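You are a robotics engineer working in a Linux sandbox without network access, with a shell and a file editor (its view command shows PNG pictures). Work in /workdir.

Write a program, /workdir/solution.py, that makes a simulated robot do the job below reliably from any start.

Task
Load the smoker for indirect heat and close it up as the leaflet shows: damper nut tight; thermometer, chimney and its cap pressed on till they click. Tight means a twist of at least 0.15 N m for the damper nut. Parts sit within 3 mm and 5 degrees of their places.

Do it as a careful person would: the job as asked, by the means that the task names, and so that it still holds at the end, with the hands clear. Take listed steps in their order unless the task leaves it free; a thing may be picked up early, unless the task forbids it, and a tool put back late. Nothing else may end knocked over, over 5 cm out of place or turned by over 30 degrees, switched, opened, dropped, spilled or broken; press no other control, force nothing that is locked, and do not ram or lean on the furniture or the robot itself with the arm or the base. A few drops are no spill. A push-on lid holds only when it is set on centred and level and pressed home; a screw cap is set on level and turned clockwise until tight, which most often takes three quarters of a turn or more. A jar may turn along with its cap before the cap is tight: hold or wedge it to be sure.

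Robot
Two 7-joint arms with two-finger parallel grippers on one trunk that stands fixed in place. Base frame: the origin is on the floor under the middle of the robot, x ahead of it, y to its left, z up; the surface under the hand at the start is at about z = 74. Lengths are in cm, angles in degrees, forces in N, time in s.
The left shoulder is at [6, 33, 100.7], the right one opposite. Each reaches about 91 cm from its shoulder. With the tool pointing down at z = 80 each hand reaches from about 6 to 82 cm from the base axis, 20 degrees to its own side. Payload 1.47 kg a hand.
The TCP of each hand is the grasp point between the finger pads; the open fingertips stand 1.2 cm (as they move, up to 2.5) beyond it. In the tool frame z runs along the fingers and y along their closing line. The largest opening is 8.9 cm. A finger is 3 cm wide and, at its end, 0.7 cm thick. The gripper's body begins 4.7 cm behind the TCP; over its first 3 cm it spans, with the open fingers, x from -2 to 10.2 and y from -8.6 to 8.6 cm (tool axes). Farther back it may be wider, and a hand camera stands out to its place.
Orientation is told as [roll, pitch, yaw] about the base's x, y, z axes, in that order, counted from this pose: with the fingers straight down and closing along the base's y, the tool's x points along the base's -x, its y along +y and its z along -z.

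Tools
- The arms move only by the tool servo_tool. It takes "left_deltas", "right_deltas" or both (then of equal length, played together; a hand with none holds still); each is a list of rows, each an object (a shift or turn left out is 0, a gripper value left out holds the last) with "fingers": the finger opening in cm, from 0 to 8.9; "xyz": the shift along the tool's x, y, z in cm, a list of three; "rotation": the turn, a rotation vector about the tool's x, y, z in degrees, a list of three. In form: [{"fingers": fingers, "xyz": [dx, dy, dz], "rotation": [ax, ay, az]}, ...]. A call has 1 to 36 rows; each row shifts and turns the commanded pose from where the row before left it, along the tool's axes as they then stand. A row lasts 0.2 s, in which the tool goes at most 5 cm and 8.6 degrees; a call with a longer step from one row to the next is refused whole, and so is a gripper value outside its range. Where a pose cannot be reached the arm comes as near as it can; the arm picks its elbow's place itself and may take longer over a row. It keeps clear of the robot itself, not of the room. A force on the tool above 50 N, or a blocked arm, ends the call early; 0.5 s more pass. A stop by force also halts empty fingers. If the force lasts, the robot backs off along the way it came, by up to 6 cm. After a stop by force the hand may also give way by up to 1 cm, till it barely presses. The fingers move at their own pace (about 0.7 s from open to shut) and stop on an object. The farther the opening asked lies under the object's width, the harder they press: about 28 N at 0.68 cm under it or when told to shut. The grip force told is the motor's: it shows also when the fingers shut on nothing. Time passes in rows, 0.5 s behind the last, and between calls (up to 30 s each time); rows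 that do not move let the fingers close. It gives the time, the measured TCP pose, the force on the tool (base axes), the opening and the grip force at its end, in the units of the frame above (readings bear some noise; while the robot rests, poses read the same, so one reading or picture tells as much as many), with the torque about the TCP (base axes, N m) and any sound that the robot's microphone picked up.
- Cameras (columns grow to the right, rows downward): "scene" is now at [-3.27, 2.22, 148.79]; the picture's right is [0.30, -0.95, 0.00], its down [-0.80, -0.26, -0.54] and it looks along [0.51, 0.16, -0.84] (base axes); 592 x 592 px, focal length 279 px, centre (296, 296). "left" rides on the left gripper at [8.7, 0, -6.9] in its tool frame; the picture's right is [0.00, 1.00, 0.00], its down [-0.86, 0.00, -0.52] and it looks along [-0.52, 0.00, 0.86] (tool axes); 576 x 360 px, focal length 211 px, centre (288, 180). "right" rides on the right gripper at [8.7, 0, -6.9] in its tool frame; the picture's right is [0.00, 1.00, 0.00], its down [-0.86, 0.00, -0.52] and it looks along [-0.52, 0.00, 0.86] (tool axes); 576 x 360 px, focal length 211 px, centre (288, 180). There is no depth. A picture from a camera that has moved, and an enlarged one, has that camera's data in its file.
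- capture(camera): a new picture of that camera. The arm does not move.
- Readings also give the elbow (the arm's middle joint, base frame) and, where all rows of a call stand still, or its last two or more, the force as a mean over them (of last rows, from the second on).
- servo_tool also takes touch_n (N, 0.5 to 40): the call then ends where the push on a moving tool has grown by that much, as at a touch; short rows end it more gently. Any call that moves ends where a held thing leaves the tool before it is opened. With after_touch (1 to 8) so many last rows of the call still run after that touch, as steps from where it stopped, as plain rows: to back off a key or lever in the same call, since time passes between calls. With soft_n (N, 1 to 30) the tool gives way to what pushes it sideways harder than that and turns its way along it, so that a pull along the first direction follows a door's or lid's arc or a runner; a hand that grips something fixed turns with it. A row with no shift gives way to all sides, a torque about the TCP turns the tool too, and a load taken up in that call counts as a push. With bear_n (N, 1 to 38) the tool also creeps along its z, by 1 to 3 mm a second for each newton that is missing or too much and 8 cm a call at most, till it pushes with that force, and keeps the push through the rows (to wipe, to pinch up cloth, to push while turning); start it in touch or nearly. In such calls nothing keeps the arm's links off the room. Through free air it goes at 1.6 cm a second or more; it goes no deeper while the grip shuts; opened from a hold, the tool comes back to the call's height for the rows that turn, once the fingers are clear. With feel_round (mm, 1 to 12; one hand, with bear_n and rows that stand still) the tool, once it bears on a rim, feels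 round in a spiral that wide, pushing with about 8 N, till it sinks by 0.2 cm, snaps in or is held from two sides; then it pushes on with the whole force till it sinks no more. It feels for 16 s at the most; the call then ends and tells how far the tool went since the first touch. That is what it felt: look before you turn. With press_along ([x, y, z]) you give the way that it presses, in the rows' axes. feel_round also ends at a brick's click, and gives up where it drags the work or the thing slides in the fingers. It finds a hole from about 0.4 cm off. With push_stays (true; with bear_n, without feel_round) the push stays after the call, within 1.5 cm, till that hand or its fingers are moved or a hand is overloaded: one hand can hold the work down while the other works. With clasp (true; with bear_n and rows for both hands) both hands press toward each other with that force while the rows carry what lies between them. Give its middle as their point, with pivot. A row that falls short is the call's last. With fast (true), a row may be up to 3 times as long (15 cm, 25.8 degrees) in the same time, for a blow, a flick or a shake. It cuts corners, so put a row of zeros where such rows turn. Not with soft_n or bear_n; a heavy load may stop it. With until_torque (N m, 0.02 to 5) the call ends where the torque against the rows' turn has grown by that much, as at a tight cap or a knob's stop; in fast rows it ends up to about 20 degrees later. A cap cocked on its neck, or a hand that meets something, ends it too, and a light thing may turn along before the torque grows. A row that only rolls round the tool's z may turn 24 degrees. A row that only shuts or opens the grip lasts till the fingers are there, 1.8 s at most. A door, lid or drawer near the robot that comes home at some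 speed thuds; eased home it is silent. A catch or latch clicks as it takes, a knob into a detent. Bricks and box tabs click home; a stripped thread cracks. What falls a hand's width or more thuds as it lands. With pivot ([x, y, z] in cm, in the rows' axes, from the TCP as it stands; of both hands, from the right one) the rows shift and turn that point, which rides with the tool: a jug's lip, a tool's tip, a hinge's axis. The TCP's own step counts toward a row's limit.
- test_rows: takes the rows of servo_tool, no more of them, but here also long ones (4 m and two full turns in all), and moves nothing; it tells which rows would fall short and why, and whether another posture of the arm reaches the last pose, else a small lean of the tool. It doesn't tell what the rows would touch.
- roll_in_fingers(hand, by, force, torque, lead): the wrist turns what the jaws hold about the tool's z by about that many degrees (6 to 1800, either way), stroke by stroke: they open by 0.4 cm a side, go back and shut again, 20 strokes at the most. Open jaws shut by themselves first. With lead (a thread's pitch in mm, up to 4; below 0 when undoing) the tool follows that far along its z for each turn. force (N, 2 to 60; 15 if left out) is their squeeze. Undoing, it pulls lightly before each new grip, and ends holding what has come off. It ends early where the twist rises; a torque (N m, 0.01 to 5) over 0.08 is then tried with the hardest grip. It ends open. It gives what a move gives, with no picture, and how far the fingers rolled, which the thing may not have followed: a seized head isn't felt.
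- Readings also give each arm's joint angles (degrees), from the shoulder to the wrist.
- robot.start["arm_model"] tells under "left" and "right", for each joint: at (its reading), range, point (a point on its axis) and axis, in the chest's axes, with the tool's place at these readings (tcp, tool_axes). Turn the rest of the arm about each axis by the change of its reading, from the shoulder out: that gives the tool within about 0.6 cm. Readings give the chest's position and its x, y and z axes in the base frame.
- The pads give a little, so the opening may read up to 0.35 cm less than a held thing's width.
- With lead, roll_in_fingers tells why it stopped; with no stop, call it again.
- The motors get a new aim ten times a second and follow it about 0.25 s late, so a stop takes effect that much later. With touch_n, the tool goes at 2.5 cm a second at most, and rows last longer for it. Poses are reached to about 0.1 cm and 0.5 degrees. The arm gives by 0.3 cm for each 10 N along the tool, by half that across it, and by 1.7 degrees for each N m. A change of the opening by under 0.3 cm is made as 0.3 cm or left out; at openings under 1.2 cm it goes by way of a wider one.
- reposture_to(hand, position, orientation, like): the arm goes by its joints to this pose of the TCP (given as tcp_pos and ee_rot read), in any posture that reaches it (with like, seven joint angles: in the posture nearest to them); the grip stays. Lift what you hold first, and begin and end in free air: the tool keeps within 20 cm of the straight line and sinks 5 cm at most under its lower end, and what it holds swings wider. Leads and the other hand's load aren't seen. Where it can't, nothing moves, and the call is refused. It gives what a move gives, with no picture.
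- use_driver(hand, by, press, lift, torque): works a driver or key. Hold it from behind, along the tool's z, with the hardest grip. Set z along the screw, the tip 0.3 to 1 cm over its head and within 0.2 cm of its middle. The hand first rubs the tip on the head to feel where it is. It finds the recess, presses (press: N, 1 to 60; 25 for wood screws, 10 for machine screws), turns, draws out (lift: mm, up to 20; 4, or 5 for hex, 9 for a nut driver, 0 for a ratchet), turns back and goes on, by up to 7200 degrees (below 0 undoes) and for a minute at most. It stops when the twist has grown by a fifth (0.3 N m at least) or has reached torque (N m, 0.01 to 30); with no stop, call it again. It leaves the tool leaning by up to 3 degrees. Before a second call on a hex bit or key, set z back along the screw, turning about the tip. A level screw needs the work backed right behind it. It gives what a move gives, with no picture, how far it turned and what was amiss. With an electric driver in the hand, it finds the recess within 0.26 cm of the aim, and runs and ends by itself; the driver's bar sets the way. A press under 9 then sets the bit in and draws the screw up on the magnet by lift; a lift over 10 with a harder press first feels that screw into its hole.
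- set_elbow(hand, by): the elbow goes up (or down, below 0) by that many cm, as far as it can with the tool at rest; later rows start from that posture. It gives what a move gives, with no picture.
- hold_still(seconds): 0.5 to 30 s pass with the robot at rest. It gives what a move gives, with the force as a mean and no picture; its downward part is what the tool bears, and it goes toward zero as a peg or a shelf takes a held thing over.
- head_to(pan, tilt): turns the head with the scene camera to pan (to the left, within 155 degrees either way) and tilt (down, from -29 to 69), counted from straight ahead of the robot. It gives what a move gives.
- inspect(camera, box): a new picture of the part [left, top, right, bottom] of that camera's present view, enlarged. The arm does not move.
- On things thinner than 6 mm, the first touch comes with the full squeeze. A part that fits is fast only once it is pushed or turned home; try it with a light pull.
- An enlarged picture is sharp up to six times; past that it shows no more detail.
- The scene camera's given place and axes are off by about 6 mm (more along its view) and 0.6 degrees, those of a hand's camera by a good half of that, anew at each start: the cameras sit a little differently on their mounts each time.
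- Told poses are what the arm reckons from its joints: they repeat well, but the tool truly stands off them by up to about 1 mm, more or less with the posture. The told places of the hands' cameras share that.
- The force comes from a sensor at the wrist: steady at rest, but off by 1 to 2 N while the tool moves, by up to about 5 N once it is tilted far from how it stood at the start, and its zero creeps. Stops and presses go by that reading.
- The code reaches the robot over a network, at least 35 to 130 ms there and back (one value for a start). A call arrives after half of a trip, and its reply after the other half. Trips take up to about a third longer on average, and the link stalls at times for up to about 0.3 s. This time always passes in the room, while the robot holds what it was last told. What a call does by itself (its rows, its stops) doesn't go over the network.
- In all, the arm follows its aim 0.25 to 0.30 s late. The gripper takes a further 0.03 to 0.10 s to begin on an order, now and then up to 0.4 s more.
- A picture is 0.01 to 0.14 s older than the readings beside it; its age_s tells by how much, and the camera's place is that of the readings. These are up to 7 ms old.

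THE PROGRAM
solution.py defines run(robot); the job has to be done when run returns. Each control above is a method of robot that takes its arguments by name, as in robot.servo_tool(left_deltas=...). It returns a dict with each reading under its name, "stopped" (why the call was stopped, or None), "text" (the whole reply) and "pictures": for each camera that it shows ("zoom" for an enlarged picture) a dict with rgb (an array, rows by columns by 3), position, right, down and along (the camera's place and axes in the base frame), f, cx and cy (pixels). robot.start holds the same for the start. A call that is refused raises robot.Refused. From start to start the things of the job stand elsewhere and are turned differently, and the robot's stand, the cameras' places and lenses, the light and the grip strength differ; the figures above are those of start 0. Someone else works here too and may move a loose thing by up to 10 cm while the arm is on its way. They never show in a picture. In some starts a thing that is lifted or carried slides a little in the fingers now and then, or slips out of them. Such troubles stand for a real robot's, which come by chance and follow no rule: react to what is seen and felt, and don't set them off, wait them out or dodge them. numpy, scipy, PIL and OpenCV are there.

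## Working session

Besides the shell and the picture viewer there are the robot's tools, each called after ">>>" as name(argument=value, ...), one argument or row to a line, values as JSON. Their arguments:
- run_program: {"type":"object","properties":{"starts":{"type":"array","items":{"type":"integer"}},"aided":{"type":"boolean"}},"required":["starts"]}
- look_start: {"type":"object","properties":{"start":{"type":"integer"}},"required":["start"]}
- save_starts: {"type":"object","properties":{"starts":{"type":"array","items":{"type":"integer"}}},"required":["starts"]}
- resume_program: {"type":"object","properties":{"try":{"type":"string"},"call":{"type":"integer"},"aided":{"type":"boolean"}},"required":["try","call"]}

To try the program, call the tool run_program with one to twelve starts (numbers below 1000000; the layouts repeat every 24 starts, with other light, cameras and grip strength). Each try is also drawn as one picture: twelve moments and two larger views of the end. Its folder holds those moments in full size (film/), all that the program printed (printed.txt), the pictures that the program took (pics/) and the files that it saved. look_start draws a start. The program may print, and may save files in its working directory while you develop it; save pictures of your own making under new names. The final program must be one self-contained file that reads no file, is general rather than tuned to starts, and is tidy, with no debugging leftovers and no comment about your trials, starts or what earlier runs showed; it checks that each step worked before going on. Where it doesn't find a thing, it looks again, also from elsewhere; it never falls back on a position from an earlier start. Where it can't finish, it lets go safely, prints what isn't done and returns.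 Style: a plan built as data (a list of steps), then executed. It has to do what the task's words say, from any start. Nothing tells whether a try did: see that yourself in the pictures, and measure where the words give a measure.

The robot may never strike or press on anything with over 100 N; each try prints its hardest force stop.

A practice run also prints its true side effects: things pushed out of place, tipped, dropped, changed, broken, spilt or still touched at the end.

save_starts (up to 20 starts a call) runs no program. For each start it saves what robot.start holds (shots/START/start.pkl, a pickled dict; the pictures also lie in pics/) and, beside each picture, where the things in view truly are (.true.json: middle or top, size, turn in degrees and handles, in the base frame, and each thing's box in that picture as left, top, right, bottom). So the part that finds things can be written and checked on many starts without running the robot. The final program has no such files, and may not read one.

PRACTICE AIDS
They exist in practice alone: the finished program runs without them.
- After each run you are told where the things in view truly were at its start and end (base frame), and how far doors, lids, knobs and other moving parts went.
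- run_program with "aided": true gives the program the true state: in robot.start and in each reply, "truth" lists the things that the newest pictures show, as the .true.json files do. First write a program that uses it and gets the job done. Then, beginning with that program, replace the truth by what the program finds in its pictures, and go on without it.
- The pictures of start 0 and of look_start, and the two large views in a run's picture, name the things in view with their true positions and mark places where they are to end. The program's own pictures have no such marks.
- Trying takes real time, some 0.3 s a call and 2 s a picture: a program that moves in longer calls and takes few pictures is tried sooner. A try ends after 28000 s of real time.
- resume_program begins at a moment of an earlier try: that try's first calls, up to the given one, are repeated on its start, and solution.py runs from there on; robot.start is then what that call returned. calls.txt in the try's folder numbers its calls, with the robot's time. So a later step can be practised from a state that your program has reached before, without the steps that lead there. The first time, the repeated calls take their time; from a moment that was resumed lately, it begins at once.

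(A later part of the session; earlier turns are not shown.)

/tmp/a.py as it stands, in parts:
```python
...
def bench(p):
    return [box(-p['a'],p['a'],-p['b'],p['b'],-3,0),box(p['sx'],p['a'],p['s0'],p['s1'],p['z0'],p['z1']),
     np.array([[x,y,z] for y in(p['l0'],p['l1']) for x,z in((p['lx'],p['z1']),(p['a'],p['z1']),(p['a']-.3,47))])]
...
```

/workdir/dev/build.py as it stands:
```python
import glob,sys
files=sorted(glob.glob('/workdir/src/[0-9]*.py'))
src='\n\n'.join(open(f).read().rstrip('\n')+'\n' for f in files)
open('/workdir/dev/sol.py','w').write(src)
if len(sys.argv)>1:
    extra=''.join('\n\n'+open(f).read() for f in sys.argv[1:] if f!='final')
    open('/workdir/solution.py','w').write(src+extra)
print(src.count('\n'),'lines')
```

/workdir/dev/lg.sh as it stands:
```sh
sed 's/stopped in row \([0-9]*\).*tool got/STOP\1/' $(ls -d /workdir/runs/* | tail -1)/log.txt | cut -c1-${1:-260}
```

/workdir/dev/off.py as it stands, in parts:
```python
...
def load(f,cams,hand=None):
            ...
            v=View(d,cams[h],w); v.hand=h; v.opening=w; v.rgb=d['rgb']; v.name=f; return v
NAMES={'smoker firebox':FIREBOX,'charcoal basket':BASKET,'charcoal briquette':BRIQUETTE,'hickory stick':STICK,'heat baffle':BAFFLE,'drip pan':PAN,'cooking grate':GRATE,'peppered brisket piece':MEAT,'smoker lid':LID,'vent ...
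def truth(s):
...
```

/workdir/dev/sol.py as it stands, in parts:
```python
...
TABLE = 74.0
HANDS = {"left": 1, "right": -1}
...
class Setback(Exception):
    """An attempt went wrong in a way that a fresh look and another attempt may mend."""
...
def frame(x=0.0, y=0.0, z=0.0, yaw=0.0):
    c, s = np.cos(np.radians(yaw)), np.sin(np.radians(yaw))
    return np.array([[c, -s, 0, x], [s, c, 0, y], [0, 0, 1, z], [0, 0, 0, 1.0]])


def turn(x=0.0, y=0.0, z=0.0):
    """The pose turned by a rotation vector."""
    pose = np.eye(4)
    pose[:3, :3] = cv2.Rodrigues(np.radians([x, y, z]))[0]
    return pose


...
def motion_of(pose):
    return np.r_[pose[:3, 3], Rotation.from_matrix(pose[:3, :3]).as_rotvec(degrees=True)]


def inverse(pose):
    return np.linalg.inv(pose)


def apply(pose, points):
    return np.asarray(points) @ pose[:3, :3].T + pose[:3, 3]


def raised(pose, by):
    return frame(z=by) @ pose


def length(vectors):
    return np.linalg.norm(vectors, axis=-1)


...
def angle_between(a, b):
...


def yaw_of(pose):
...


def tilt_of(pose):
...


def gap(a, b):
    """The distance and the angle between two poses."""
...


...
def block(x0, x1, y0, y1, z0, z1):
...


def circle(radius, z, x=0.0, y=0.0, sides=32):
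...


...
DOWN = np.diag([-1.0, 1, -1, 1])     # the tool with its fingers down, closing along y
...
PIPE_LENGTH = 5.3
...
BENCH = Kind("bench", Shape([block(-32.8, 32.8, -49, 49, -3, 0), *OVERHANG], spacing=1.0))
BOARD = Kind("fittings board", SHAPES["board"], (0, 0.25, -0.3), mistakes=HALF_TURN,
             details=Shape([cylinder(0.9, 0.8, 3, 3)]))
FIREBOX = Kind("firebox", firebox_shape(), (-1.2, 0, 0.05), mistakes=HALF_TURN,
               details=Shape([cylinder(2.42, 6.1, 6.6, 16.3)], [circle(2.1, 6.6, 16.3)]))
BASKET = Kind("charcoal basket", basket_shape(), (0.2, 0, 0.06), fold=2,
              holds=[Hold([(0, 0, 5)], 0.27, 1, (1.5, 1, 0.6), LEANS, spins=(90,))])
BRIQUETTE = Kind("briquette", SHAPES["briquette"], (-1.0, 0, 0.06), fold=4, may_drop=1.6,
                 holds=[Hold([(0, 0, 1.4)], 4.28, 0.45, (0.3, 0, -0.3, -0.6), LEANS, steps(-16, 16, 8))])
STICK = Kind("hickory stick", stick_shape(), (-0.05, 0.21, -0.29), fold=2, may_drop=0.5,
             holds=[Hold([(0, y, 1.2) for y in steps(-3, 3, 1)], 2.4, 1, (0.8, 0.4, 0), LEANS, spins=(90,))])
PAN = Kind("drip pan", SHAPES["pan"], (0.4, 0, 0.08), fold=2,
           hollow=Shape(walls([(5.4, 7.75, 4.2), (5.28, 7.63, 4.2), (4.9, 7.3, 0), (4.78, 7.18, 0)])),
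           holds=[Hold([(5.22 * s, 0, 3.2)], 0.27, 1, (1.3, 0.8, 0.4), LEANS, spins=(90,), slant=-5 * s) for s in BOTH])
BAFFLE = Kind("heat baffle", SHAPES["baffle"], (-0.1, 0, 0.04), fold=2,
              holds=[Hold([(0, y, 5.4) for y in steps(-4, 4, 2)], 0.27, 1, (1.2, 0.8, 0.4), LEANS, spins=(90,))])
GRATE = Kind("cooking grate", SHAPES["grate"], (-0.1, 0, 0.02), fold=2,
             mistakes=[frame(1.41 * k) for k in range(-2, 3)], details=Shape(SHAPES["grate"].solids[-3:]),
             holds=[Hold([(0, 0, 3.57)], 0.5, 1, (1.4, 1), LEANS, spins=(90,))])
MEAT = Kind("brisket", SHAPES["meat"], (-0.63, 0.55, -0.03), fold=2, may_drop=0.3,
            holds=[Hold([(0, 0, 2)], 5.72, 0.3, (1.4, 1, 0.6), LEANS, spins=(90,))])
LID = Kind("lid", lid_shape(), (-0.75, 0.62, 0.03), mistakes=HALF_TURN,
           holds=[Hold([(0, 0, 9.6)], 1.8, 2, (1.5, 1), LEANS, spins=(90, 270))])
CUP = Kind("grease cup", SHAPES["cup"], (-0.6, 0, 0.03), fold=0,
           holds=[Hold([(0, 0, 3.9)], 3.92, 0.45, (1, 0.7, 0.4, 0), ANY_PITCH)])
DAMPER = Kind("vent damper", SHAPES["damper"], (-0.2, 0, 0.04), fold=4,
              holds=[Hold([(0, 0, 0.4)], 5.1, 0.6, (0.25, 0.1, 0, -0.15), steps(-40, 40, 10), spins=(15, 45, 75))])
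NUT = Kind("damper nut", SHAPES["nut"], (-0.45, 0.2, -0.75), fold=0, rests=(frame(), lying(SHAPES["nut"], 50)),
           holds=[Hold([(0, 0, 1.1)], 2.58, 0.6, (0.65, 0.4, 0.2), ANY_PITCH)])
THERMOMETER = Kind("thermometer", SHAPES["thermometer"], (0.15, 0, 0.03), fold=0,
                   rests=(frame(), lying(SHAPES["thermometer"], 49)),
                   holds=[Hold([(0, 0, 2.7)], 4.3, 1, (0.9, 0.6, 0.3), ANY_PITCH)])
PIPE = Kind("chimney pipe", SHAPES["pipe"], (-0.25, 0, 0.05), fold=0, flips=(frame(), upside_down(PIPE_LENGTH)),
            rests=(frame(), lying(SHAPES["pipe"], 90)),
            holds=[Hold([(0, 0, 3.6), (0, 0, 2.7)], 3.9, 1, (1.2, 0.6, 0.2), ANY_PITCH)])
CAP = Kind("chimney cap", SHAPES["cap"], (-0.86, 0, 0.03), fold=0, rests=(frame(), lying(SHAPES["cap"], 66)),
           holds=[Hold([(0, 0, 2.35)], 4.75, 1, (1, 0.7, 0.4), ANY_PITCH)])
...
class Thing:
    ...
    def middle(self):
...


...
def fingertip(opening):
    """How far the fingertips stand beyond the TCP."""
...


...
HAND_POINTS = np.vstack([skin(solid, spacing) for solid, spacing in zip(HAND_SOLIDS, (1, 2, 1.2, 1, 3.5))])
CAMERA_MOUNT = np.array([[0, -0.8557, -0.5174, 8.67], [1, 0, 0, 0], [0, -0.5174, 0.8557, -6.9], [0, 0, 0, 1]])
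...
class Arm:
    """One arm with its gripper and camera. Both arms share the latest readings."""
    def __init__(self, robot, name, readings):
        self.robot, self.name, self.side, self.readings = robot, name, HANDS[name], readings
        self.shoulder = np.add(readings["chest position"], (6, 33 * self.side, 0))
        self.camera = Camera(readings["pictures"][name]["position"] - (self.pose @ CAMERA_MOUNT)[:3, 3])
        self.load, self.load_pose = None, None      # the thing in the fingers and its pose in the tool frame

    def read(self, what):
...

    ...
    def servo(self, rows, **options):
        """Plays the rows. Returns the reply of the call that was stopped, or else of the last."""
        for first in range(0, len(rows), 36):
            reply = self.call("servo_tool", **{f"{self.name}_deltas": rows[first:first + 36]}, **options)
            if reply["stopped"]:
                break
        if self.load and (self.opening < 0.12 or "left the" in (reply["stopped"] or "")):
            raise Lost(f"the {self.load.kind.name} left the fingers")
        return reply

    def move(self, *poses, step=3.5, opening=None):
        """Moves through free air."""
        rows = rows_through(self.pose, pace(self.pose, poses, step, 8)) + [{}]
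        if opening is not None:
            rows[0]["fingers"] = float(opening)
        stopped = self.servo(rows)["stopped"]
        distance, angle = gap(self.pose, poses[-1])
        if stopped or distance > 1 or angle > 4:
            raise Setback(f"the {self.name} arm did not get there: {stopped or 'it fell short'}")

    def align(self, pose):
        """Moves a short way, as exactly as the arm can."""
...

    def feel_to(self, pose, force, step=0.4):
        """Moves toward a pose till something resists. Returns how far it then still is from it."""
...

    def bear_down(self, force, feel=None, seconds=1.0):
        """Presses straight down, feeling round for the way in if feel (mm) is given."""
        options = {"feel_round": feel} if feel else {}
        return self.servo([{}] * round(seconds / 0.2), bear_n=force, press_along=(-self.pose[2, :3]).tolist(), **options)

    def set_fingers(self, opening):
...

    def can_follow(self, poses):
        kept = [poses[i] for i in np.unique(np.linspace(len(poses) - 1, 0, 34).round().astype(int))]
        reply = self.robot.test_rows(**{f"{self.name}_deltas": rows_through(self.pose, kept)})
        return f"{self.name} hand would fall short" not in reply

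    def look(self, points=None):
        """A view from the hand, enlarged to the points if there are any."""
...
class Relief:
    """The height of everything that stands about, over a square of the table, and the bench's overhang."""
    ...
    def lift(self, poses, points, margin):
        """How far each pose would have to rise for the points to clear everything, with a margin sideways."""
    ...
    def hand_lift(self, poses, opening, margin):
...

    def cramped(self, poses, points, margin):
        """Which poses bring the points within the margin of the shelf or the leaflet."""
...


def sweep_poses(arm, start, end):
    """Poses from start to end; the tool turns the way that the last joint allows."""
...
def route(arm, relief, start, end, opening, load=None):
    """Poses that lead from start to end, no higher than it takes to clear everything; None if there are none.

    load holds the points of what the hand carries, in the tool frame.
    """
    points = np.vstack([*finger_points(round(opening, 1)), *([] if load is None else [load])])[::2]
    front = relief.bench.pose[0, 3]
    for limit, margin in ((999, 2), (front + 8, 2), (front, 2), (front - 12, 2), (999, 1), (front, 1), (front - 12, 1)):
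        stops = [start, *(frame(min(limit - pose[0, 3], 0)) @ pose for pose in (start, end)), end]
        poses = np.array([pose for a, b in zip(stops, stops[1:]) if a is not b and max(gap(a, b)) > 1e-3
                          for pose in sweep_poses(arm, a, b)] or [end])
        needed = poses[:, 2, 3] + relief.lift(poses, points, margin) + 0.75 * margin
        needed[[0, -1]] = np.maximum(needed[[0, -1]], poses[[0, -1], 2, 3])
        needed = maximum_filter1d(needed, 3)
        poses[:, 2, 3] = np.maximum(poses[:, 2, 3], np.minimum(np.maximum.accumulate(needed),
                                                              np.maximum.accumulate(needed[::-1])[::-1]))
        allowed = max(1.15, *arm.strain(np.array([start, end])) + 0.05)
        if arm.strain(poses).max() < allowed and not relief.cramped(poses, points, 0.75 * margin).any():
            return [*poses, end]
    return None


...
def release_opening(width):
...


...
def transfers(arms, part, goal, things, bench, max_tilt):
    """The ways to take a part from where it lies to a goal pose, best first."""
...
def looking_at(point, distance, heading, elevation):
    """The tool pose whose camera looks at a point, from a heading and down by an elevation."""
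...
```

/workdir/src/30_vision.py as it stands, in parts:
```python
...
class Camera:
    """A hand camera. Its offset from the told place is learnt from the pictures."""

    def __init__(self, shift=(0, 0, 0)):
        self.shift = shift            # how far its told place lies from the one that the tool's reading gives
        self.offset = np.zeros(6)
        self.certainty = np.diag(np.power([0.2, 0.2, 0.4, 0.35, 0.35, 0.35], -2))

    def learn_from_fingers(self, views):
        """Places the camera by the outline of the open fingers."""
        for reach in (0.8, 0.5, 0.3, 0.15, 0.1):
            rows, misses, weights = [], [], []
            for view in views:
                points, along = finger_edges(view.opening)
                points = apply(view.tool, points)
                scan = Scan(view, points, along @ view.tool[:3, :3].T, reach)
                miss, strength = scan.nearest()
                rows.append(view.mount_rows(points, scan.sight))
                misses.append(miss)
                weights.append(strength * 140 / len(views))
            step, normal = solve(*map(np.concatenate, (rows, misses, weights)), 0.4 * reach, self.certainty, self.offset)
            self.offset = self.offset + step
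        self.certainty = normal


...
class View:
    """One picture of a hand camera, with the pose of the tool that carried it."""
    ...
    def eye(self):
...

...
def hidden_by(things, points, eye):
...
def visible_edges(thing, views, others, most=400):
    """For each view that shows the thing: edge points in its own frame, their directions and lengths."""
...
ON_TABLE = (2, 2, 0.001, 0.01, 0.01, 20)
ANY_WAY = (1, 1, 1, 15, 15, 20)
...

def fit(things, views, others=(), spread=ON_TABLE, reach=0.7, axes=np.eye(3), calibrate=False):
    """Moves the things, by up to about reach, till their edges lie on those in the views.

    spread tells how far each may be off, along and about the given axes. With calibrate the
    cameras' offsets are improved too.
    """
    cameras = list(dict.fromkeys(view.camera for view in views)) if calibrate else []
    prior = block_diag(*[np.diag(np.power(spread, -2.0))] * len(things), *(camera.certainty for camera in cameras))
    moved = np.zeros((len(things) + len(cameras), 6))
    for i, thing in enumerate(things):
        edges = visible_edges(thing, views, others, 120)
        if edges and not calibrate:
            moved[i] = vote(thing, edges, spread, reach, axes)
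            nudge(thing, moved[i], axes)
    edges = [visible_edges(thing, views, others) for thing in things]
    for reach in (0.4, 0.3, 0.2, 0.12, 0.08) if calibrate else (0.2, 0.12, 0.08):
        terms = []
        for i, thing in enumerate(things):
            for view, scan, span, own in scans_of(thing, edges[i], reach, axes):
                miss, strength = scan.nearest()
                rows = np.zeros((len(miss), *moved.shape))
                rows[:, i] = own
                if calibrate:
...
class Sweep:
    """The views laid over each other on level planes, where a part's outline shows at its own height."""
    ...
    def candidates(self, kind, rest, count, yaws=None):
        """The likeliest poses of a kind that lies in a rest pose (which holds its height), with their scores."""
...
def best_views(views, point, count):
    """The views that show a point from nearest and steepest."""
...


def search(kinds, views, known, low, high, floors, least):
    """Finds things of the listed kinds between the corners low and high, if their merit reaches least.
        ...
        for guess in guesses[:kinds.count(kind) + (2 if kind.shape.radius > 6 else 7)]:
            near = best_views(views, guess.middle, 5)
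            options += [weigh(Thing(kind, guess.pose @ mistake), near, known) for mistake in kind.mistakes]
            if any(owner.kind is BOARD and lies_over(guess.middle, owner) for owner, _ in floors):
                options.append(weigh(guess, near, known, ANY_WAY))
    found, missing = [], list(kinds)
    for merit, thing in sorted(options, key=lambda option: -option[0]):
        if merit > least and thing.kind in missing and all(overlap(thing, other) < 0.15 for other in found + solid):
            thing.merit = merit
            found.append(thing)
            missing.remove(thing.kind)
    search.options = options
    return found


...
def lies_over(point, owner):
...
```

```bash
cd /workdir && python - <<'EOF'
p='src/40_arm.py'; s=open(p).read()
s=s.replace('''(self.opening < 0.12 or "left the" in (reply["stopped"] or "")):''','''not self.grips():''')
s=s.replace('''    def move(self''','''    def grips(self):
        return self.opening > 0.12 and self.read("gripper_force") > 1

    def move(self''')
open(p,'w').write(s)
p='src/30_vision.py'; s=open(p).read()
s=s.replace("            thing.merit = merit\n","").replace("    search.options = options\n","")
s+='''

def straighten(thing):
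    """Turns a round thing about its own axis so that its y lies level, as grips on a lying part need it."""
    if thing.kind.fold == 0 and np.hypot(*thing.pose[2, :2]) > 0.05:
        thing.pose = thing.pose @ frame(yaw=np.degrees(np.arctan2(thing.pose[2, 1], thing.pose[2, 0])))


def pose_freely(thing, views, known, heights):
    """Fits a small thing that may lie any way, trying many tilts; a rest on one of the heights is preferred."""
    kind, options = thing.kind, []
    for tilt in (0, 25, 50, 75, 100, 130, 180):
        for heading in np.arange(0, 360, 45 if 0 < tilt < 180 else 360):
            lean = frame(yaw=heading) @ turn(y=tilt) @ frame(yaw=yaw_of(thing.pose) - heading)
            guess = Thing(kind, frame(*thing.middle) @ lean @ frame(*-kind.shape.middle))
            fit([guess], views, known, ANY_WAY, 0.8, most=80)
            options.append(guess)
    options = sorted(options, key=lambda guess: -guess.support)[:4]
    for guess in options:
        fit([guess], views, known, ANY_WAY, 0.3)
    best = max(options, key=lambda guess: guess.support)
    thing.pose, thing.support = best.pose, 0.93 * best.support
    for guess, flip, rest, height in product(options[:2], kind.flips, kind.rests, heights):
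        pose = guess.pose @ flip
        if abs(tilt_of(pose) - tilt_of(rest)) < 12:
            heading = np.degrees(np.arctan2(pose[1, 2], pose[0, 2])) if tilt_of(rest) else yaw_of(pose)
            resting = Thing(kind, frame(*guess.middle[:2], height, heading) @ rest)
            if abs(resting.middle[2] - guess.middle[2]) < 0.5:
                fit([resting], views, known, ON_TABLE, 0.3)
                if resting.support > thing.support:
                    thing.pose, thing.support = resting.pose, resting.support
    straighten(thing)
'''
s=s.replace("reach=0.7, axes=np.eye(3), calibrate=False):","reach=0.7, axes=np.eye(3), calibrate=False, most=400):")
s=s.replace("edges = visible_edges(thing, views, others, 120)","edges = visible_edges(thing, views, others, min(most, 120))").replace("edges = [visible_edges(thing, views, others) for","edges = [visible_edges(thing, views, others, most) for")
s=s.replace("if a is not b and max","if max")
open(p,'w').write(s)
EOF
cat > src/60_job.py <<'EOF'
# --------------------------------------------------------------------------------------------- job

class Step(NamedTuple):
    part: Kind
    onto: Kind
    place: tuple                  # of the part's origin, in the frame of what it goes onto
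    seat: Callable                # how it is brought home
    max_tilt: float = 35          # of the tool while it does that
    detour: tuple = None          # an offset from the place by way of which it comes down
    peek: float = 0               # how far aside a big part waits while the camera looks past it


SEEN = 0.3                        # the least support of a thing that is where it is taken to be
IN_HAND, IN_PLACE = (0.4, 0.15, 0.4, 4, 8, 4), (0.4, 0.4, 0.001, 0.01, 0.01, 4)
SEARCH_ORDER = [[FIREBOX, LID], [BASKET, PAN, GRATE, BOARD, MEAT, STICK], [BAFFLE],
                [BRIQUETTE, CUP, DAMPER, NUT, THERMOMETER, PIPE, CAP]]


class Job:
    def __init__(self, robot, plan):
        readings = dict(robot.start)
        self.arms = [Arm(robot, name, readings) for name in HANDS]
        self.wanted = [FIREBOX, BOARD] + [step.part for step in plan]
        self.bench, self.things = None, []
        self.placed = {}          # the thing that each finished step has put in its place

    # Getting about.

    @property
    def standing(self):
        return [thing for thing in self.things if all(thing is not arm.load for arm in self.arms)]

    def relief(self):
        return Relief(self.standing, self.bench, (55, 10), 90, 0.5)

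    def load_points(self, arm):
        return apply(arm.load_pose, arm.load.kind.shape.surface) if arm.load else None

    def go(self, arm, pose, opening=None):
        """Takes an arm to a pose, round and over everything known, once the other arm is out of the way."""
        for other in self.arms:
            if other is not arm and pose is not PARKED[arm.name]:
                self.park(other)
        poses = route(arm, self.relief(), arm.pose, pose, max(arm.opening, opening or 0), self.load_points(arm))
        if poses is None or not arm.can_follow(poses):
            raise Setback(f"no way for the {arm.name} arm")
        arm.move(*poses, opening=opening)

    def park(self, arm):
        if gap(arm.pose, PARKED[arm.name])[0] > 3:
            self.go(arm, PARKED[arm.name])

    def hover_over(self, arm, pose, height):
        """The highest pose, up to a height over the given one, that suits the arm."""
        poses = np.array([raised(pose, h) for h in np.arange(height, 3.9, -1)] + [raised(pose, 4)])
        fine = (arm.strain(poses) < 1.05) & ~self.relief().cramped(poses, HAND_POINTS, 1.6)
        return poses[np.argmax(fine) if fine.any() else -1]

    # Looking.

    def survey(self, aside=0.0):
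        """Looks down on the whole bench and finds whatever is not known yet."""
        views = []
        for arm, spots in zip(self.arms, ((22, 50), (-28, -2))):
            views += self.overhead(arm, [(41 + aside, y + aside, 95 * arm.side) for y in spots])
        if not self.bench:
            for arm in self.arms:
                arm.camera.learn_from_fingers([view for view in views if view.camera is arm.camera])
            self.bench = Thing(BENCH, Sweep(views, (35, -20), (80, 45)).candidates(BENCH, frame(z=TABLE), 1, [0])[0][1])
            self.things.append(self.bench)
            fit([self.bench], views)
        x, y = self.bench.pose[:2, 3]
        for arm, spots in zip(self.arms[::-1], ((-14, -38), (36, 10))):
            views += self.overhead(arm, [(x + 13 - aside, y + spot + aside, 180) for spot in spots])
        self.take_stock(views, (x - 36, y - 60), (x + 34, y + 60))
        fit([t for t in self.standing if t.kind in (FIREBOX, LID, BASKET, PAN, STICK) and not t.base],
            views, self.things, calibrate=True)

    def overhead(self, arm, spots):
        views = []
        for x, y, heading in spots:
            pose = looking_at(np.array([x, y, TABLE]), 39, heading, 90)
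            if self.bench:
                self.go(arm, pose, 8.9)
            else:
                arm.move(*sweep_poses(arm, arm.pose, pose), opening=8.9)
            views += [arm.look(), arm.look(block(-20, 20, -20, 20, 0, 0) * 0.9 + (x, y, TABLE))]
        return views

    def take_stock(self, views, low, high, floors=()):
        """Forgets loose things that the views no longer show, and searches them for the missing ones."""
        for thing in self.standing:
            if thing is not self.bench and not thing.base:
                near = best_views(views, thing.middle, 4)
                if sum(span.sum() for _, _, span in visible_edges(thing, near, self.things).values()) > 8 * thing.kind.shape.radius:
                    if not self.refit(thing, near):
                        self.things.remove(thing)
        for kinds, least in product(SEARCH_ORDER, (0.55, 0.43, 0.33)):
            missing = [kind for kind in self.missing() if kind in kinds]
            if missing:
                boards = [(t, TABLE + 0.8) for t in self.things if t.kind is BOARD and BRIQUETTE in kinds]
                self.things += search(missing, views, self.things, low, high, [(self.bench, TABLE), *boards, *floors], least)

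    def missing(self):
        kinds = list(self.wanted)
        for thing in self.things:
            if thing.kind in kinds:
                kinds.remove(thing.kind)
        return kinds

    def refit(self, thing, views, spread=ON_TABLE, reach=0.7):
        """Fits a thing anew, and with it all that rests on it. Tells whether it was there."""
        trial = Thing(thing.kind, thing.pose)
        fit([trial], views, [other for other in self.things if other is not thing], spread, reach)
        thing.support = trial.support
        if trial.support > SEEN:
            self.relocate(thing, trial.pose)
        return trial.support > SEEN

    def relocate(self, thing, pose):
        for other in self.things:
            if other.base is thing:
                self.relocate(other, pose @ inverse(thing.pose) @ other.pose)
        thing.pose = pose

    def look_round(self, point, radius, count, arms=None):
        """Views of what lies within a radius of a point, from as many different sides as asked."""
        relief, views = self.relief(), []
        poses = np.array([looking_at(point, max(22, 1.8 * radius) + farther, heading, elevation) for farther, heading, elevation
                          in product((0, 8), range(0, 360, 20), (90, 75, 60, 48))])
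        eyes, targets = (poses @ CAMERA_MOUNT)[:, :3, 3], point + block(-1.5, 1.5, -1.5, 1.5, 0.5, 0.5)
        screens = [thing for thing in self.standing if length(thing.middle - point) > 2]
        costs = np.array([4 * hidden_by(screens, targets, eye).mean() for eye in eyes])
        costs[(relief.hand_lift(poses, 8.9, 2) > -2) | relief.cramped(poses, HAND_POINTS, 3)] = np.inf
        costs += length(eyes - point) / 20 + (tilt_of(poses @ DOWN) / 60) ** 2
        for _ in range(count + 3):
            choices = []
            for arm in arms or self.arms:
                strain = arm.strain(poses)
                effort = (length(poses[:, :3, 3] - arm.pose[:3, 3]) / 60
                          + np.abs(arm.heading(poses)[0] - arm.heading(arm.pose)[0]) / 200)
                total = np.where(strain < 0.9, costs + strain + effort, np.inf)
                choices.append((total.min(), total.argmin(), arm))
            cost, index, arm = min(choices, key=lambda choice: choice[0])
            if len(views) == count or not np.isfinite(cost):
                break
            costs += 3 * np.clip(1 - angle_between(eyes - point, eyes[index] - point) / 40, 0, 1)
            try:
                self.go(arm, poses[index], None if arm.load else 8.9)
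            except Lost:
                raise
            except Setback:
                continue
            views.append(arm.look(point + radius * np.vstack([np.eye(3), -np.eye(3)])))
        return views

    def heights_at(self, point):
        """The level surfaces under a point, as (the thing each belongs to, height)."""
        return [(self.bench, TABLE)] + [(thing, thing.pose[2, 3] + FLOORS[thing.kind]) for thing in self.standing
                                        if thing.kind in FLOORS and lies_over(point, thing)]

    def examine(self, thing):
        """Finds out from close by just how a small thing lies. Tells whether it was there."""
        views = self.look_round(thing.middle, thing.kind.shape.radius + 3, 3)
        others = [other for other in self.things if other is not thing]
        pose_freely(thing, views, others, [height for _, height in self.heights_at(thing.middle)])
        return thing.support > SEEN

    def find_again(self, thing, near):
        """Searches round a point for a thing that is no longer where it was, and forgets it if that fails."""
        self.things.remove(thing)
        floors = [(other, other.pose[2, 3] + FLOORS[other.kind]) for other in self.standing
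                  if other.kind in FLOORS and other.kind is not BOARD and length((other.middle - near)[:2]) < 25]
        radius = 13 + thing.kind.shape.radius
        views = self.look_round(np.array([*near[:2], TABLE + 3]), radius, 3)
        self.take_stock(views, near[:2] - radius - 8, near[:2] + radius + 8, floors)

    def fetch(self, kind):
        """A loose thing of the kind, looked for afresh if none is known."""
        for aside in (None, 4, -4):
            if aside:
                self.survey(aside)
            loose = [thing for thing in self.things if thing.kind is kind and thing not in self.placed.values()]
            if loose:
                return max(loose, key=lambda thing: thing.middle[2] - length(thing.middle[:2] - (30, 10)) / 100)
        raise Setback(f"no {kind.name} to be seen")

    # Handling.

    def choose(self, part, goals, max_tilt):
        """The best transfer to any of the goals that the arm says it can follow, or None."""
        options = sorted((transfer for goal in goals
                          for transfer in transfers(self.arms, part, goal, self.things, self.bench, max_tilt)),
                         key=lambda transfer: transfer.cost + 0.3 * (gap(transfer.arm.pose, PARKED[transfer.arm.name])[0] < 3))
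        relief = self.relief()
        for transfer in options[:12]:
            arm = transfer.arm
            for other in self.arms:
                if other is not arm:
                    self.park(other)
            pick, place = part.pose @ transfer.grip, transfer.goal @ transfer.grip
            above_pick, above_place = self.hover_over(arm, pick, 7), self.hover_over(arm, place, 7)
            there = route(arm, relief, arm.pose, above_pick, transfer.opening)
            onward = route(arm, relief, above_pick, above_place, transfer.hold.width,
                           apply(inverse(transfer.grip), part.kind.shape.surface))
            if there and onward and arm.can_follow([*there, pick]) and arm.can_follow([*there, *onward, place]):
                return transfer
        return None

    def pick(self, part, transfer):
        arm, hold = transfer.arm, transfer.hold
        planned = part.pose
        self.go(arm, self.hover_over(arm, planned @ transfer.grip, 7), transfer.opening)
        for height in (2.5, None):
            if not self.refit(part, [arm.look(apply(part.pose, part.kind.shape.hull * 1.3))], reach=0.6):
                self.find_again(part, part.middle)
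                raise Setback(f"the {part.kind.name} is not where it was")
            if part.kind.fold == 0:
                part.pose = nearest_turn(part.kind, part.pose, planned)
            target = raised(part.pose @ transfer.grip, height or 0)
            arm.align(frame(z=arm.pose[2, 3] - target[2, 3]) @ target)
            if arm.feel_to(target, 4) > 0.3:
                arm.move(raised(arm.pose, 5), step=2)
                raise Setback(f"the fingers met something on their way to the {part.kind.name}")
        arm.align(target)
        arm.set_fingers(hold.width - hold.squeeze)
        if not arm.grips() or abs(arm.opening - hold.width) > 0.4:
            arm.set_fingers(transfer.opening)
            arm.move(raised(arm.pose, 6), step=2)
            raise Setback(f"the fingers did not close on the {part.kind.name} as they should")
        arm.load, arm.load_pose, part.base = part, inverse(arm.pose) @ part.pose, None
        arm.load_pose[1, 3] = inverse(transfer.grip)[1, 3]
        arm.move(raised(arm.pose, 1), step=0.5)
        arm.move(raised(arm.pose, 3), step=1.5)
        self.check_load(arm, arm.look(apply(part.pose, part.kind.shape.hull * 1.3)))

    def check_load(self, arm, view):
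        """Finds how the part now sits in the fingers."""
        part, before = arm.load, view.tool @ arm.load_pose
        for spread, reach in ((IN_HAND, 0.6), (ANY_WAY, 1.5)):
            part.pose = before
            fit([part], [view], self.things, spread, reach, view.tool[:3, :3])
            if part.support > SEEN:
                arm.load_pose = inverse(view.tool) @ part.pose
                return
        part.pose = before

    def place(self, step, base, transfer):
        arm, part = transfer.arm, transfer.arm.load
        seat = inverse(base.pose) @ transfer.goal

        def target(height=0.0, detour=(0, 0, 0)):
            goal = base.pose @ frame(*detour) @ seat
            if part.kind.fold == 0:
                goal = nearest_turn(part.kind, goal, base.pose @ seat @ transfer.grip @ arm.load_pose)
            return raised(goal @ inverse(arm.load_pose), transfer.drop + height)

        aside = (*step.detour[:2], 0) if step.detour else (0, 0, 0)
        clear = self.relief().lift(target(0, aside)[None], self.load_points(arm), 1)[0] + 1.5
        above = self.hover_over(arm, target(0, aside), max(clear, 5))
        self.go(arm, above @ frame(-step.peek))
        self.sight(arm, base)
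        height = above[2, 3] - target()[2, 3]
        arm.align(target(height, aside))
        if step.detour:
            arm.feel_to(target(0, step.detour), 4)
            height = step.detour[2]
            self.sight(arm, base)
            arm.align(target(height))
        step.seat(self, arm, base, target, transfer)

    def sight(self, arm, base):
        """Looks at the part in hand and at what it goes onto, in one view."""
        near = apply(arm.load.pose, arm.load.kind.shape.hull)
        view = arm.look(np.vstack([near, arm.load.middle + block(-6, 6, -6, 6, -5, -5)]) if arm.load.kind.small else None)
        self.check_load(arm, view)
        if base is not self.bench:
            chain = [base]
            while chain[0].base:
                chain.insert(0, chain[0].base)
            seen = [self.refit(thing, [view], IN_PLACE, 0.4) for thing in chain]
            if not any(seen):
                raise Setback(f"the {base.kind.name} is not where it was")

    def let_go(self, arm):
        part, arm.load = arm.load, None
        arm.set_fingers(release_opening(arm.opening))
        arm.move(raised(arm.pose, 2), step=0.7)
        arm.move(self.hover_over(arm, arm.pose, 6), step=2)
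        return part

    def offset(self, step, part):
        """How far and by what angle a part is off its place."""
        goal = nearest_turn(part.kind, part.base.pose @ frame(*step.place), part.pose)
        return length(apply(goal, part.kind.shape.middle) - part.middle), gap(goal, part.pose)[1]

    def verify(self, arm, step, part):
        view = arm.look(apply(part.pose, part.kind.shape.hull * 1.3) if part.kind.small else None)
        part.pose = nearest_turn(part.kind, part.base.pose @ frame(*step.place), part.pose)
        seen = self.refit(part, [view], IN_PLACE, 0.4)
        distance, angle = self.offset(step, part)
        print(f"{part.kind.name}: {10 * distance:.1f} mm and {angle:.1f} degrees off its place")
        return seen

    def stage(self, part, step):
        """Sets a part down where and how it can be gripped for its step."""
        relief = Relief([t for t in self.standing if t is not part], self.bench, (55, 10), 90, 0.5)
        spots = np.array([self.bench.pose @ frame(x, y) for x, y in product(range(-26, 14, 3), range(-42, 43, 3))])
        room = np.vstack([circle(r, 0.1, sides=24) for r in np.arange(1, part.kind.shape.radius + 6)])
        spots = spots[relief.lift(spots, room, 1) <= 0]
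        spots = sorted(spots, key=lambda spot: length(spot[:2, 3] - part.middle[:2]) + 1.5 * abs(spot[0, 3] - 48))
        for rest, spot in product(part.kind.rests, spots[:24:8]):
            turns = (0,) if part.kind.fold == 0 and not tilt_of(rest) else (0, 90, 180, 270)
            transfer = self.choose(part, [spot @ frame(yaw=yaw) @ rest for yaw in turns], 70)
            if transfer:
                self.pick(part, transfer)
                self.place(Step(part.kind, BENCH, (), set_down), self.bench, transfer)
                self.let_go(transfer.arm)
                return
        raise Setback(f"no way to grip the {part.kind.name}")

    def attempt(self, step):
        base = next(thing for thing in self.things if thing.kind is step.onto)
        part = self.fetch(step.part)
        if part.kind.small and part.kind is not BRIQUETTE and not self.examine(part):
            self.find_again(part, part.middle)
            raise Setback(f"the {part.kind.name} is not where it was")
        transfer = self.choose(part, [base.pose @ frame(*step.place)], step.max_tilt)
        if not transfer:
            self.stage(part, step)
            raise Setback(f"the {part.kind.name} has been set down for a better grip")
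        self.pick(part, transfer)
        self.place(step, base, transfer)
        self.let_go(transfer.arm).base = base
        self.placed[step] = part
        self.verify(transfer.arm, step, part)

    def carry_out(self, step):
        for _ in range(5):
            try:
                return self.attempt(step)
            except Setback as setback:
                print(f"{step.part.name}: {setback}")
                for arm in self.arms:
                    if arm.load:
                        lost = isinstance(setback, Lost)
                        part = self.let_go(arm)
                        if lost:
                            self.find_again(part, part.middle)


def nearest_turn(kind, pose, like):
    """Of the poses in which a part looks the same as in the given one, the nearest to another."""
    if kind.fold:
        turns = pose @ kind.symmetries
    else:
        turns = np.array([pose @ flip @ frame(yaw=yaw_of(inverse(pose @ flip) @ like)) for flip in kind.flips])
    return turns[np.argmax(np.einsum("nij,ij->n", turns[:, :3, :3], like[:3, :3]))]


def set_down(job, arm, base, target, transfer):
    """Lowers the part till it rests, feeling round for the way where it catches on an edge."""
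    if arm.feel_to(target(2), 4, 0.5) < 0.2 and base is not job.bench and not arm.load.kind.shape.radius > 12:
        job.sight(arm, base)
        arm.align(target(2))
    for _ in range(4):
        if arm.pose[2, 3] > target(0.7)[2, 3]:
            arm.feel_to(target(0.6), 3, 0.3)
        arm.feel_to(target(0 if transfer.drop else -0.3), 2.5, 0.08)
        if arm.pose[2, 3] < target(0.25)[2, 3]:
            return
        arm.bear_down(5, feel=4)
    raise Setback(f"the {arm.load.kind.name} does not go down")


def thread_on(job, arm, base, target, transfer):
    raise NotImplementedError


def press_on(job, arm, base, target, transfer):
    raise NotImplementedError


PARKED = {name: frame(26, 52 * side, 110, 100 * side) @ DOWN for name, side in HANDS.items()}
FLOORS = {BOARD: 0.8, FIREBOX: 3, LID: 6.2, GRATE: 0.47}

PLAN = [
    Step(BASKET, FIREBOX, (-7.2, 0, 3), set_down),
    *(Step(BRIQUETTE, BASKET, (x, y, 0.3), set_down) for y in (0, 5.05, -5.05) for x in (2.62, -2.62)),
    *(Step(STICK, BASKET, (x, 0, 3.1), set_down) for x in (2.62, -2.62)),
    Step(PAN, FIREBOX, (7.2, 0, 3), set_down),
    Step(BAFFLE, FIREBOX, (0, 0, 3), set_down),
    Step(CUP, FIREBOX, (16.3, 0, 4.36), set_down, detour=(0.7, 0, 3.1)),
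    Step(GRATE, FIREBOX, (0, 0, 9.8), set_down),
    Step(MEAT, FIREBOX, (7.2, 0, 10.27), set_down),
    Step(LID, FIREBOX, (0, 0, 11.5), set_down, peek=4),
    Step(DAMPER, LID, (-7.5, 0, 6.2), set_down),
    Step(NUT, LID, (-7.5, 0, 7.0), thread_on, max_tilt=1),
    Step(THERMOMETER, LID, (6.6, -4.2, 6.2), press_on),
    Step(PIPE, LID, (8.8, 4, 6.2), press_on, max_tilt=50),
    Step(CAP, LID, (8.8, 4, 6.2 + PIPE_LENGTH - 0.96), press_on),
]


def run(robot):
    job = Job(robot, PLAN)
    job.survey()
    for step in PLAN:
        job.carry_out(step)
EOF
cat > dev/hook.py <<'EOF'
# ---- dev hook (never in the final file)
import sys, pickle, time, traceback, os
np.set_printoptions(precision=2,suppress=True,linewidth=200)
NAMES={'smoker firebox':FIREBOX,'charcoal basket':BASKET,'charcoal briquette':BRIQUETTE,'hickory stick':STICK,'heat baffle':BAFFLE,'drip pan':PAN,'cooking grate':GRATE,'peppered brisket piece':MEAT,'smoker lid':LID,'vent damper':DAMPER,'grease cup':CUP,'damper nut':NUT,'lid thermometer':THERMOMETER,'chimney pipe':PIPE,'chimney cap':CAP,'fittings board':BOARD}
class Dev: n=0; v=0; job=None; truth=None; depth=0; t=0
class Spy:
    def __init__(s,r): s._r=r; s.start=r.start; s.Refused=r.Refused
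    def __getattr__(s,name):
        f=getattr(s._r,name)
        def g(**k):
            r=f(**k); Dev.n+=1; Dev.t=r.get('time_s',Dev.t)
            if r.get('truth'): Dev.truth=r['truth']
            if name=='test_rows':
                if 'short' in r['text']: print('   test:',r['text'][:260])
            elif name not in('capture','inspect'):
                h=k.get('hand') or ('left' if 'left_deltas' in k else 'right'); rows=k.get(h+'_deltas',[])
                opt={a:(np.round(b,2).tolist() if a=='press_along' else b) for a,b in k.items() if not a.endswith('deltas') and a not in('hand','press_along')}
                ex=[l for l in r['text'].split('\n') if not l.startswith(('left_','right_','chest','head','time_s','stopped','stops so','truth'))]
                st=(r['stopped'] or '').replace('the force on the tool changed by as much as was asked; the commanded pose now lies on the row\'s line, as far along as the tool got','TOUCH').replace('stopped in ','')
                print(f"   c{Dev.n} {Dev.t:.0f}s {h[0]} {name if name!='servo_tool' else len(rows)} {opt or ''} p{r[h+'_tcp_pos']} r{r[h+'_ee_rot']} F{r[h+'_contact_force']} T{r[h+'_ft_torque']} w{r[h+'_grip_width']} g{r[h+'_gripper_force']} J{np.round(r[h+'_joint angles']).astype(int).tolist()} e{r[h+'_elbow'][2]:.0f} {st} {ex or ''}".replace(', ',','))
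            return r
        return g
_View=View.__init__
def vinit(s,picture,camera,opening):
    _View(s,picture,camera,opening); Dev.v+=1; s.id=Dev.v
    j=Dev.job; hand=[a.name for a in j.arms if a.camera is camera][0]
    pickle.dump(dict(picture={k:(cv2.imencode('.png',v)[1] if k=='rgb' else v) for k,v in picture.items()},hand=hand,shift=camera.shift,offset=camera.offset,opening=opening,things=[(t.kind.name,t.pose) for t in j.things],truth=Dev.truth,call=Dev.n),open(f'v{Dev.v:03d}.pkl','wb'))
View.__init__=vinit
def truth_of(t):
    c=[x for x in Dev.truth or [] if NAMES.get(x['name']) is t.kind]
    if not c: return ''
    x=min(c,key=lambda x:length(np.array(x['centre'])-t.middle)); m=t.middle-([0,0,1.25] if t.kind is FIREBOX else 0)
    return f" | truth d{m-np.array(x['centre'])} yaw {x['yaw']} tilt {x['tilt']}"
_fit=fit
def fit(things,views,*a,**k):
    if Dev.depth or len(things)!=1 or not views: return _fit(things,views,*a,**k)
    t=things[0]; m0=t.middle; p0=t.pose; _fit(things,views,*a,**k)
    print(f"  fit v{','.join(str(v.id) for v in views)} {t.kind.name} sup {t.support:.2f} at{t.middle} yaw {yaw_of(t.pose):.1f} tilt {tilt_of(t.pose):.1f} d{t.middle-m0} r{motion_of(t.pose@inverse(p0))[3:].round(1)}{truth_of(t)}")
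    with open('fits.pkl','ab') as f: pickle.dump(([v.id for v in views],t.kind.name,p0,t.pose,t.support),f)
def quiet(name,after):
    f=globals()[name]
    def g(*a,**k):
        Dev.depth+=1; t0=time.process_time()
        try: r=f(*a,**k)
        finally: Dev.depth-=1
        after(r,a,time.process_time()-t0); return r
    globals()[name]=g
def tell(t): return f"{t.kind.name} {t.middle} yaw {yaw_of(t.pose):.0f} tilt {tilt_of(t.pose):.0f} sup {t.support:.2f}"
quiet('search',lambda r,a,dt:print(f'  search {len(a[0])} least {a[-1]} {dt:.1f}s:','; '.join(tell(t) for t in r)))
def pf(r,a,dt):
    print(f'  freely v{[v.id for v in a[1]]} {dt:.1f}s',tell(a[0]),truth_of(a[0]))
    with open('fits.pkl','ab') as f: pickle.dump(([v.id for v in a[1]],a[0].kind.name,a[0].pose,a[0].pose,a[0].support),f)
quiet('pose_freely',pf)
_choose=Job.choose
def choose(s,part,goals,mt):
    t0=time.process_time(); r=_choose(s,part,goals,mt)
    print(f'  choose {time.process_time()-t0:.1f}s',tell(part),r and f"{r.arm.name} cost {r.cost:.2f} open {r.opening:.1f} drop {r.drop:.2f} tilts {tilt_of(part.pose@r.grip@DOWN):.0f}/{tilt_of(r.goal@r.grip@DOWN):.0f} tip{apply(r.grip,[0,0,fingertip(r.hold.width)])}"); return r
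Job.choose=choose
_init=Job.__init__
def init(s,*a): _init(s,*a); Dev.job=s
Job.__init__=init
def state(job):
    return dict(things=[(t.kind.name,t.pose,t.support,job.things.index(t.base) if t.base in job.things else None) for t in job.things],cams=[(a.camera.shift,a.camera.offset,a.camera.certainty) for a in job.arms],placed={PLAN.index(s):job.things.index(t) for s,t in job.placed.items() if t in job.things},call=Dev.n,v=Dev.v,start=job.arms[0].robot.start['pictures']['left']['f'],chest=job.arms[0].readings['chest position'])
_carry=Job.carry_out
def carry(s,step):
    i=PLAN.index(step); print(f'== step {i} {step.part.name} call {Dev.n} t {Dev.t} real {time.time()-Dev.t0:.0f}'); pickle.dump(state(s),open(f'state{i}.pkl','wb'))
    return _carry(s,step)
Job.carry_out=carry
def restore(robot,path):
    st=pickle.load(open(path,'rb')); K={k.name:k for k in list(NAMES.values())+[BENCH]}
    s0=pickle.load(open(os.path.dirname(path)+'/start0.pkl','rb')); pickle.dump(s0,open('start0.pkl','wb'))
    now=robot._r.hold_still(seconds=.5); robot.start={**s0,**{k:v for k,v in now.items() if k!='pictures'}}
    job=Job(robot,PLAN); job.things=[Thing(K[n],p,s) for n,p,s,b in st['things']]
    for t,x in zip(job.things,st['things']): t.base=None if x[3] is None else job.things[x[3]]
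    job.bench=job.things[0]; job.placed={PLAN[i]:job.things[j] for i,j in st['placed'].items()}
    for a,c in zip(job.arms,st['cams']): a.camera.shift,a.camera.offset,a.camera.certainty=c
    Dev.n=st['call']+1; return job
_run=run
def run(robot):
    sys.stdout=open('log.txt','w',buffering=1); Dev.t0=time.time(); robot=Spy(robot)
    if 'arm_model' in robot.start: pickle.dump({k:({h:{a:b for a,b in p.items() if a!='rgb'} for h,p in v.items()} if k=='pictures' else v) for k,v in robot.start.items()},open('start0.pkl','wb'))
    try: globals().get('experiment',_run)(robot)
    except Exception: traceback.print_exc(file=sys.stdout)
    print('END calls',Dev.n,'t',Dev.t,'real',round(time.time()-Dev.t0))
EOF
cat > dev/e1.py <<'EOF'
def experiment(robot):
    job=Job(robot,PLAN); job.survey()
    for s in PLAN[:16]: job.carry_out(s)
    pickle.dump(state(job),open('state16.pkl','wb'))
EOF
sed -i 's/if a is not b and max(gap/if max(gap/' src/50_planning.py; python dev/build.py dev/hook.py dev/e1.py && python -c "import ast;ast.parse(open('/workdir/solution.py').read())" && python -m pyflakes dev/sol.py 2>&1 | head
```

```text
1656 lines
python3.13: No module named pyflakes
```

>>> run_program(
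  starts=[24],
  aided=true,
)

```text
start 24: the program ran to its end; ended at 1192 s after 846 calls; force stops 0; side effects: none; picture: runs/016_start24/film.png
truly, at the start (base frame, cm): smoker firebox middle [50.5, 10.6, 80.1], turned -90.0 degrees; charcoal basket middle [30.1, 60.4, 77.0], turned -84.0 degrees; charcoal briquette middle [36.4, 35.7, 75.4], turned -76.0 degrees; charcoal briquette middle [29.2, 33.8, 75.4], turned 15.0 degrees; charcoal briquette middle [26.5, 27.4, 75.4], turned 84.0 degrees; charcoal briquette middle [68.2, 41.5, 75.4], turned -95.0 degrees; charcoal briquette middle [36.8, 28.1, 75.4], turned -90.0 degrees; charcoal briquette middle [36.6, 18.4, 75.4], turned -114.0 degrees; hickory stick middle [29.8, 8.1, 75.2], turned 1.0 degrees; hickory stick middle [36.8, 8.7, 75.2], turned 4.0 degrees; heat baffle middle [36.2, -7.3, 77.2], turned 4.0 degrees; drip pan middle [32.9, -25.1, 76.1], turned -1.0 degrees; cooking grate middle [49.3, -21.7, 75.9], turned -89.0 degrees; peppered brisket piece middle [29.0, -7.7, 76.0], turned 11.0 degrees; smoker lid middle [52.3, 44.8, 79.2], turned -94.0 degrees; vent damper middle [75.8, -7.5, 74.4], turned -65.0 degrees
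truly, at the end (base frame, cm): smoker firebox middle [50.5, 10.6, 80.1], turned -90.0 degrees; charcoal briquette middle [36.4, 35.7, 75.4], turned -76.0 degrees; charcoal briquette middle [29.2, 33.8, 75.4], turned 15.0 degrees; charcoal briquette middle [68.2, 41.5, 75.4], turned -95.0 degrees; charcoal briquette middle [33.1, 47.3, 75.4], turned -92.0 degrees; hickory stick middle [24.1, 11.2, 75.2], turned 0.0 degrees; hickory stick middle [36.8, 8.7, 75.2], turned 4.0 degrees; drip pan middle [32.9, -25.1, 76.1], turned -1.0 degrees; smoker lid middle [50.4, 13.1, 90.7], turned -90.0 degrees; vent damper middle [75.8, -7.5, 74.4], turned -65.0 degrees; grease cup middle [64.7, 14.2, 76.2], turned 72.0 degrees; damper nut middle [75.8, 8.6, 74.8], turned -53.0 degrees; lid thermometer middle [67.3, -22.8, 75.5], turned -116.0 degrees; chimney pipe middle [75.8, 44.2, 75.9], turned 53.0 degrees; chimney cap middle [65.3, -10.9, 76.6], turned 73.0 degrees; fittings board middle [63.7, -22.2, 75.5], turned -94.0 degrees
```

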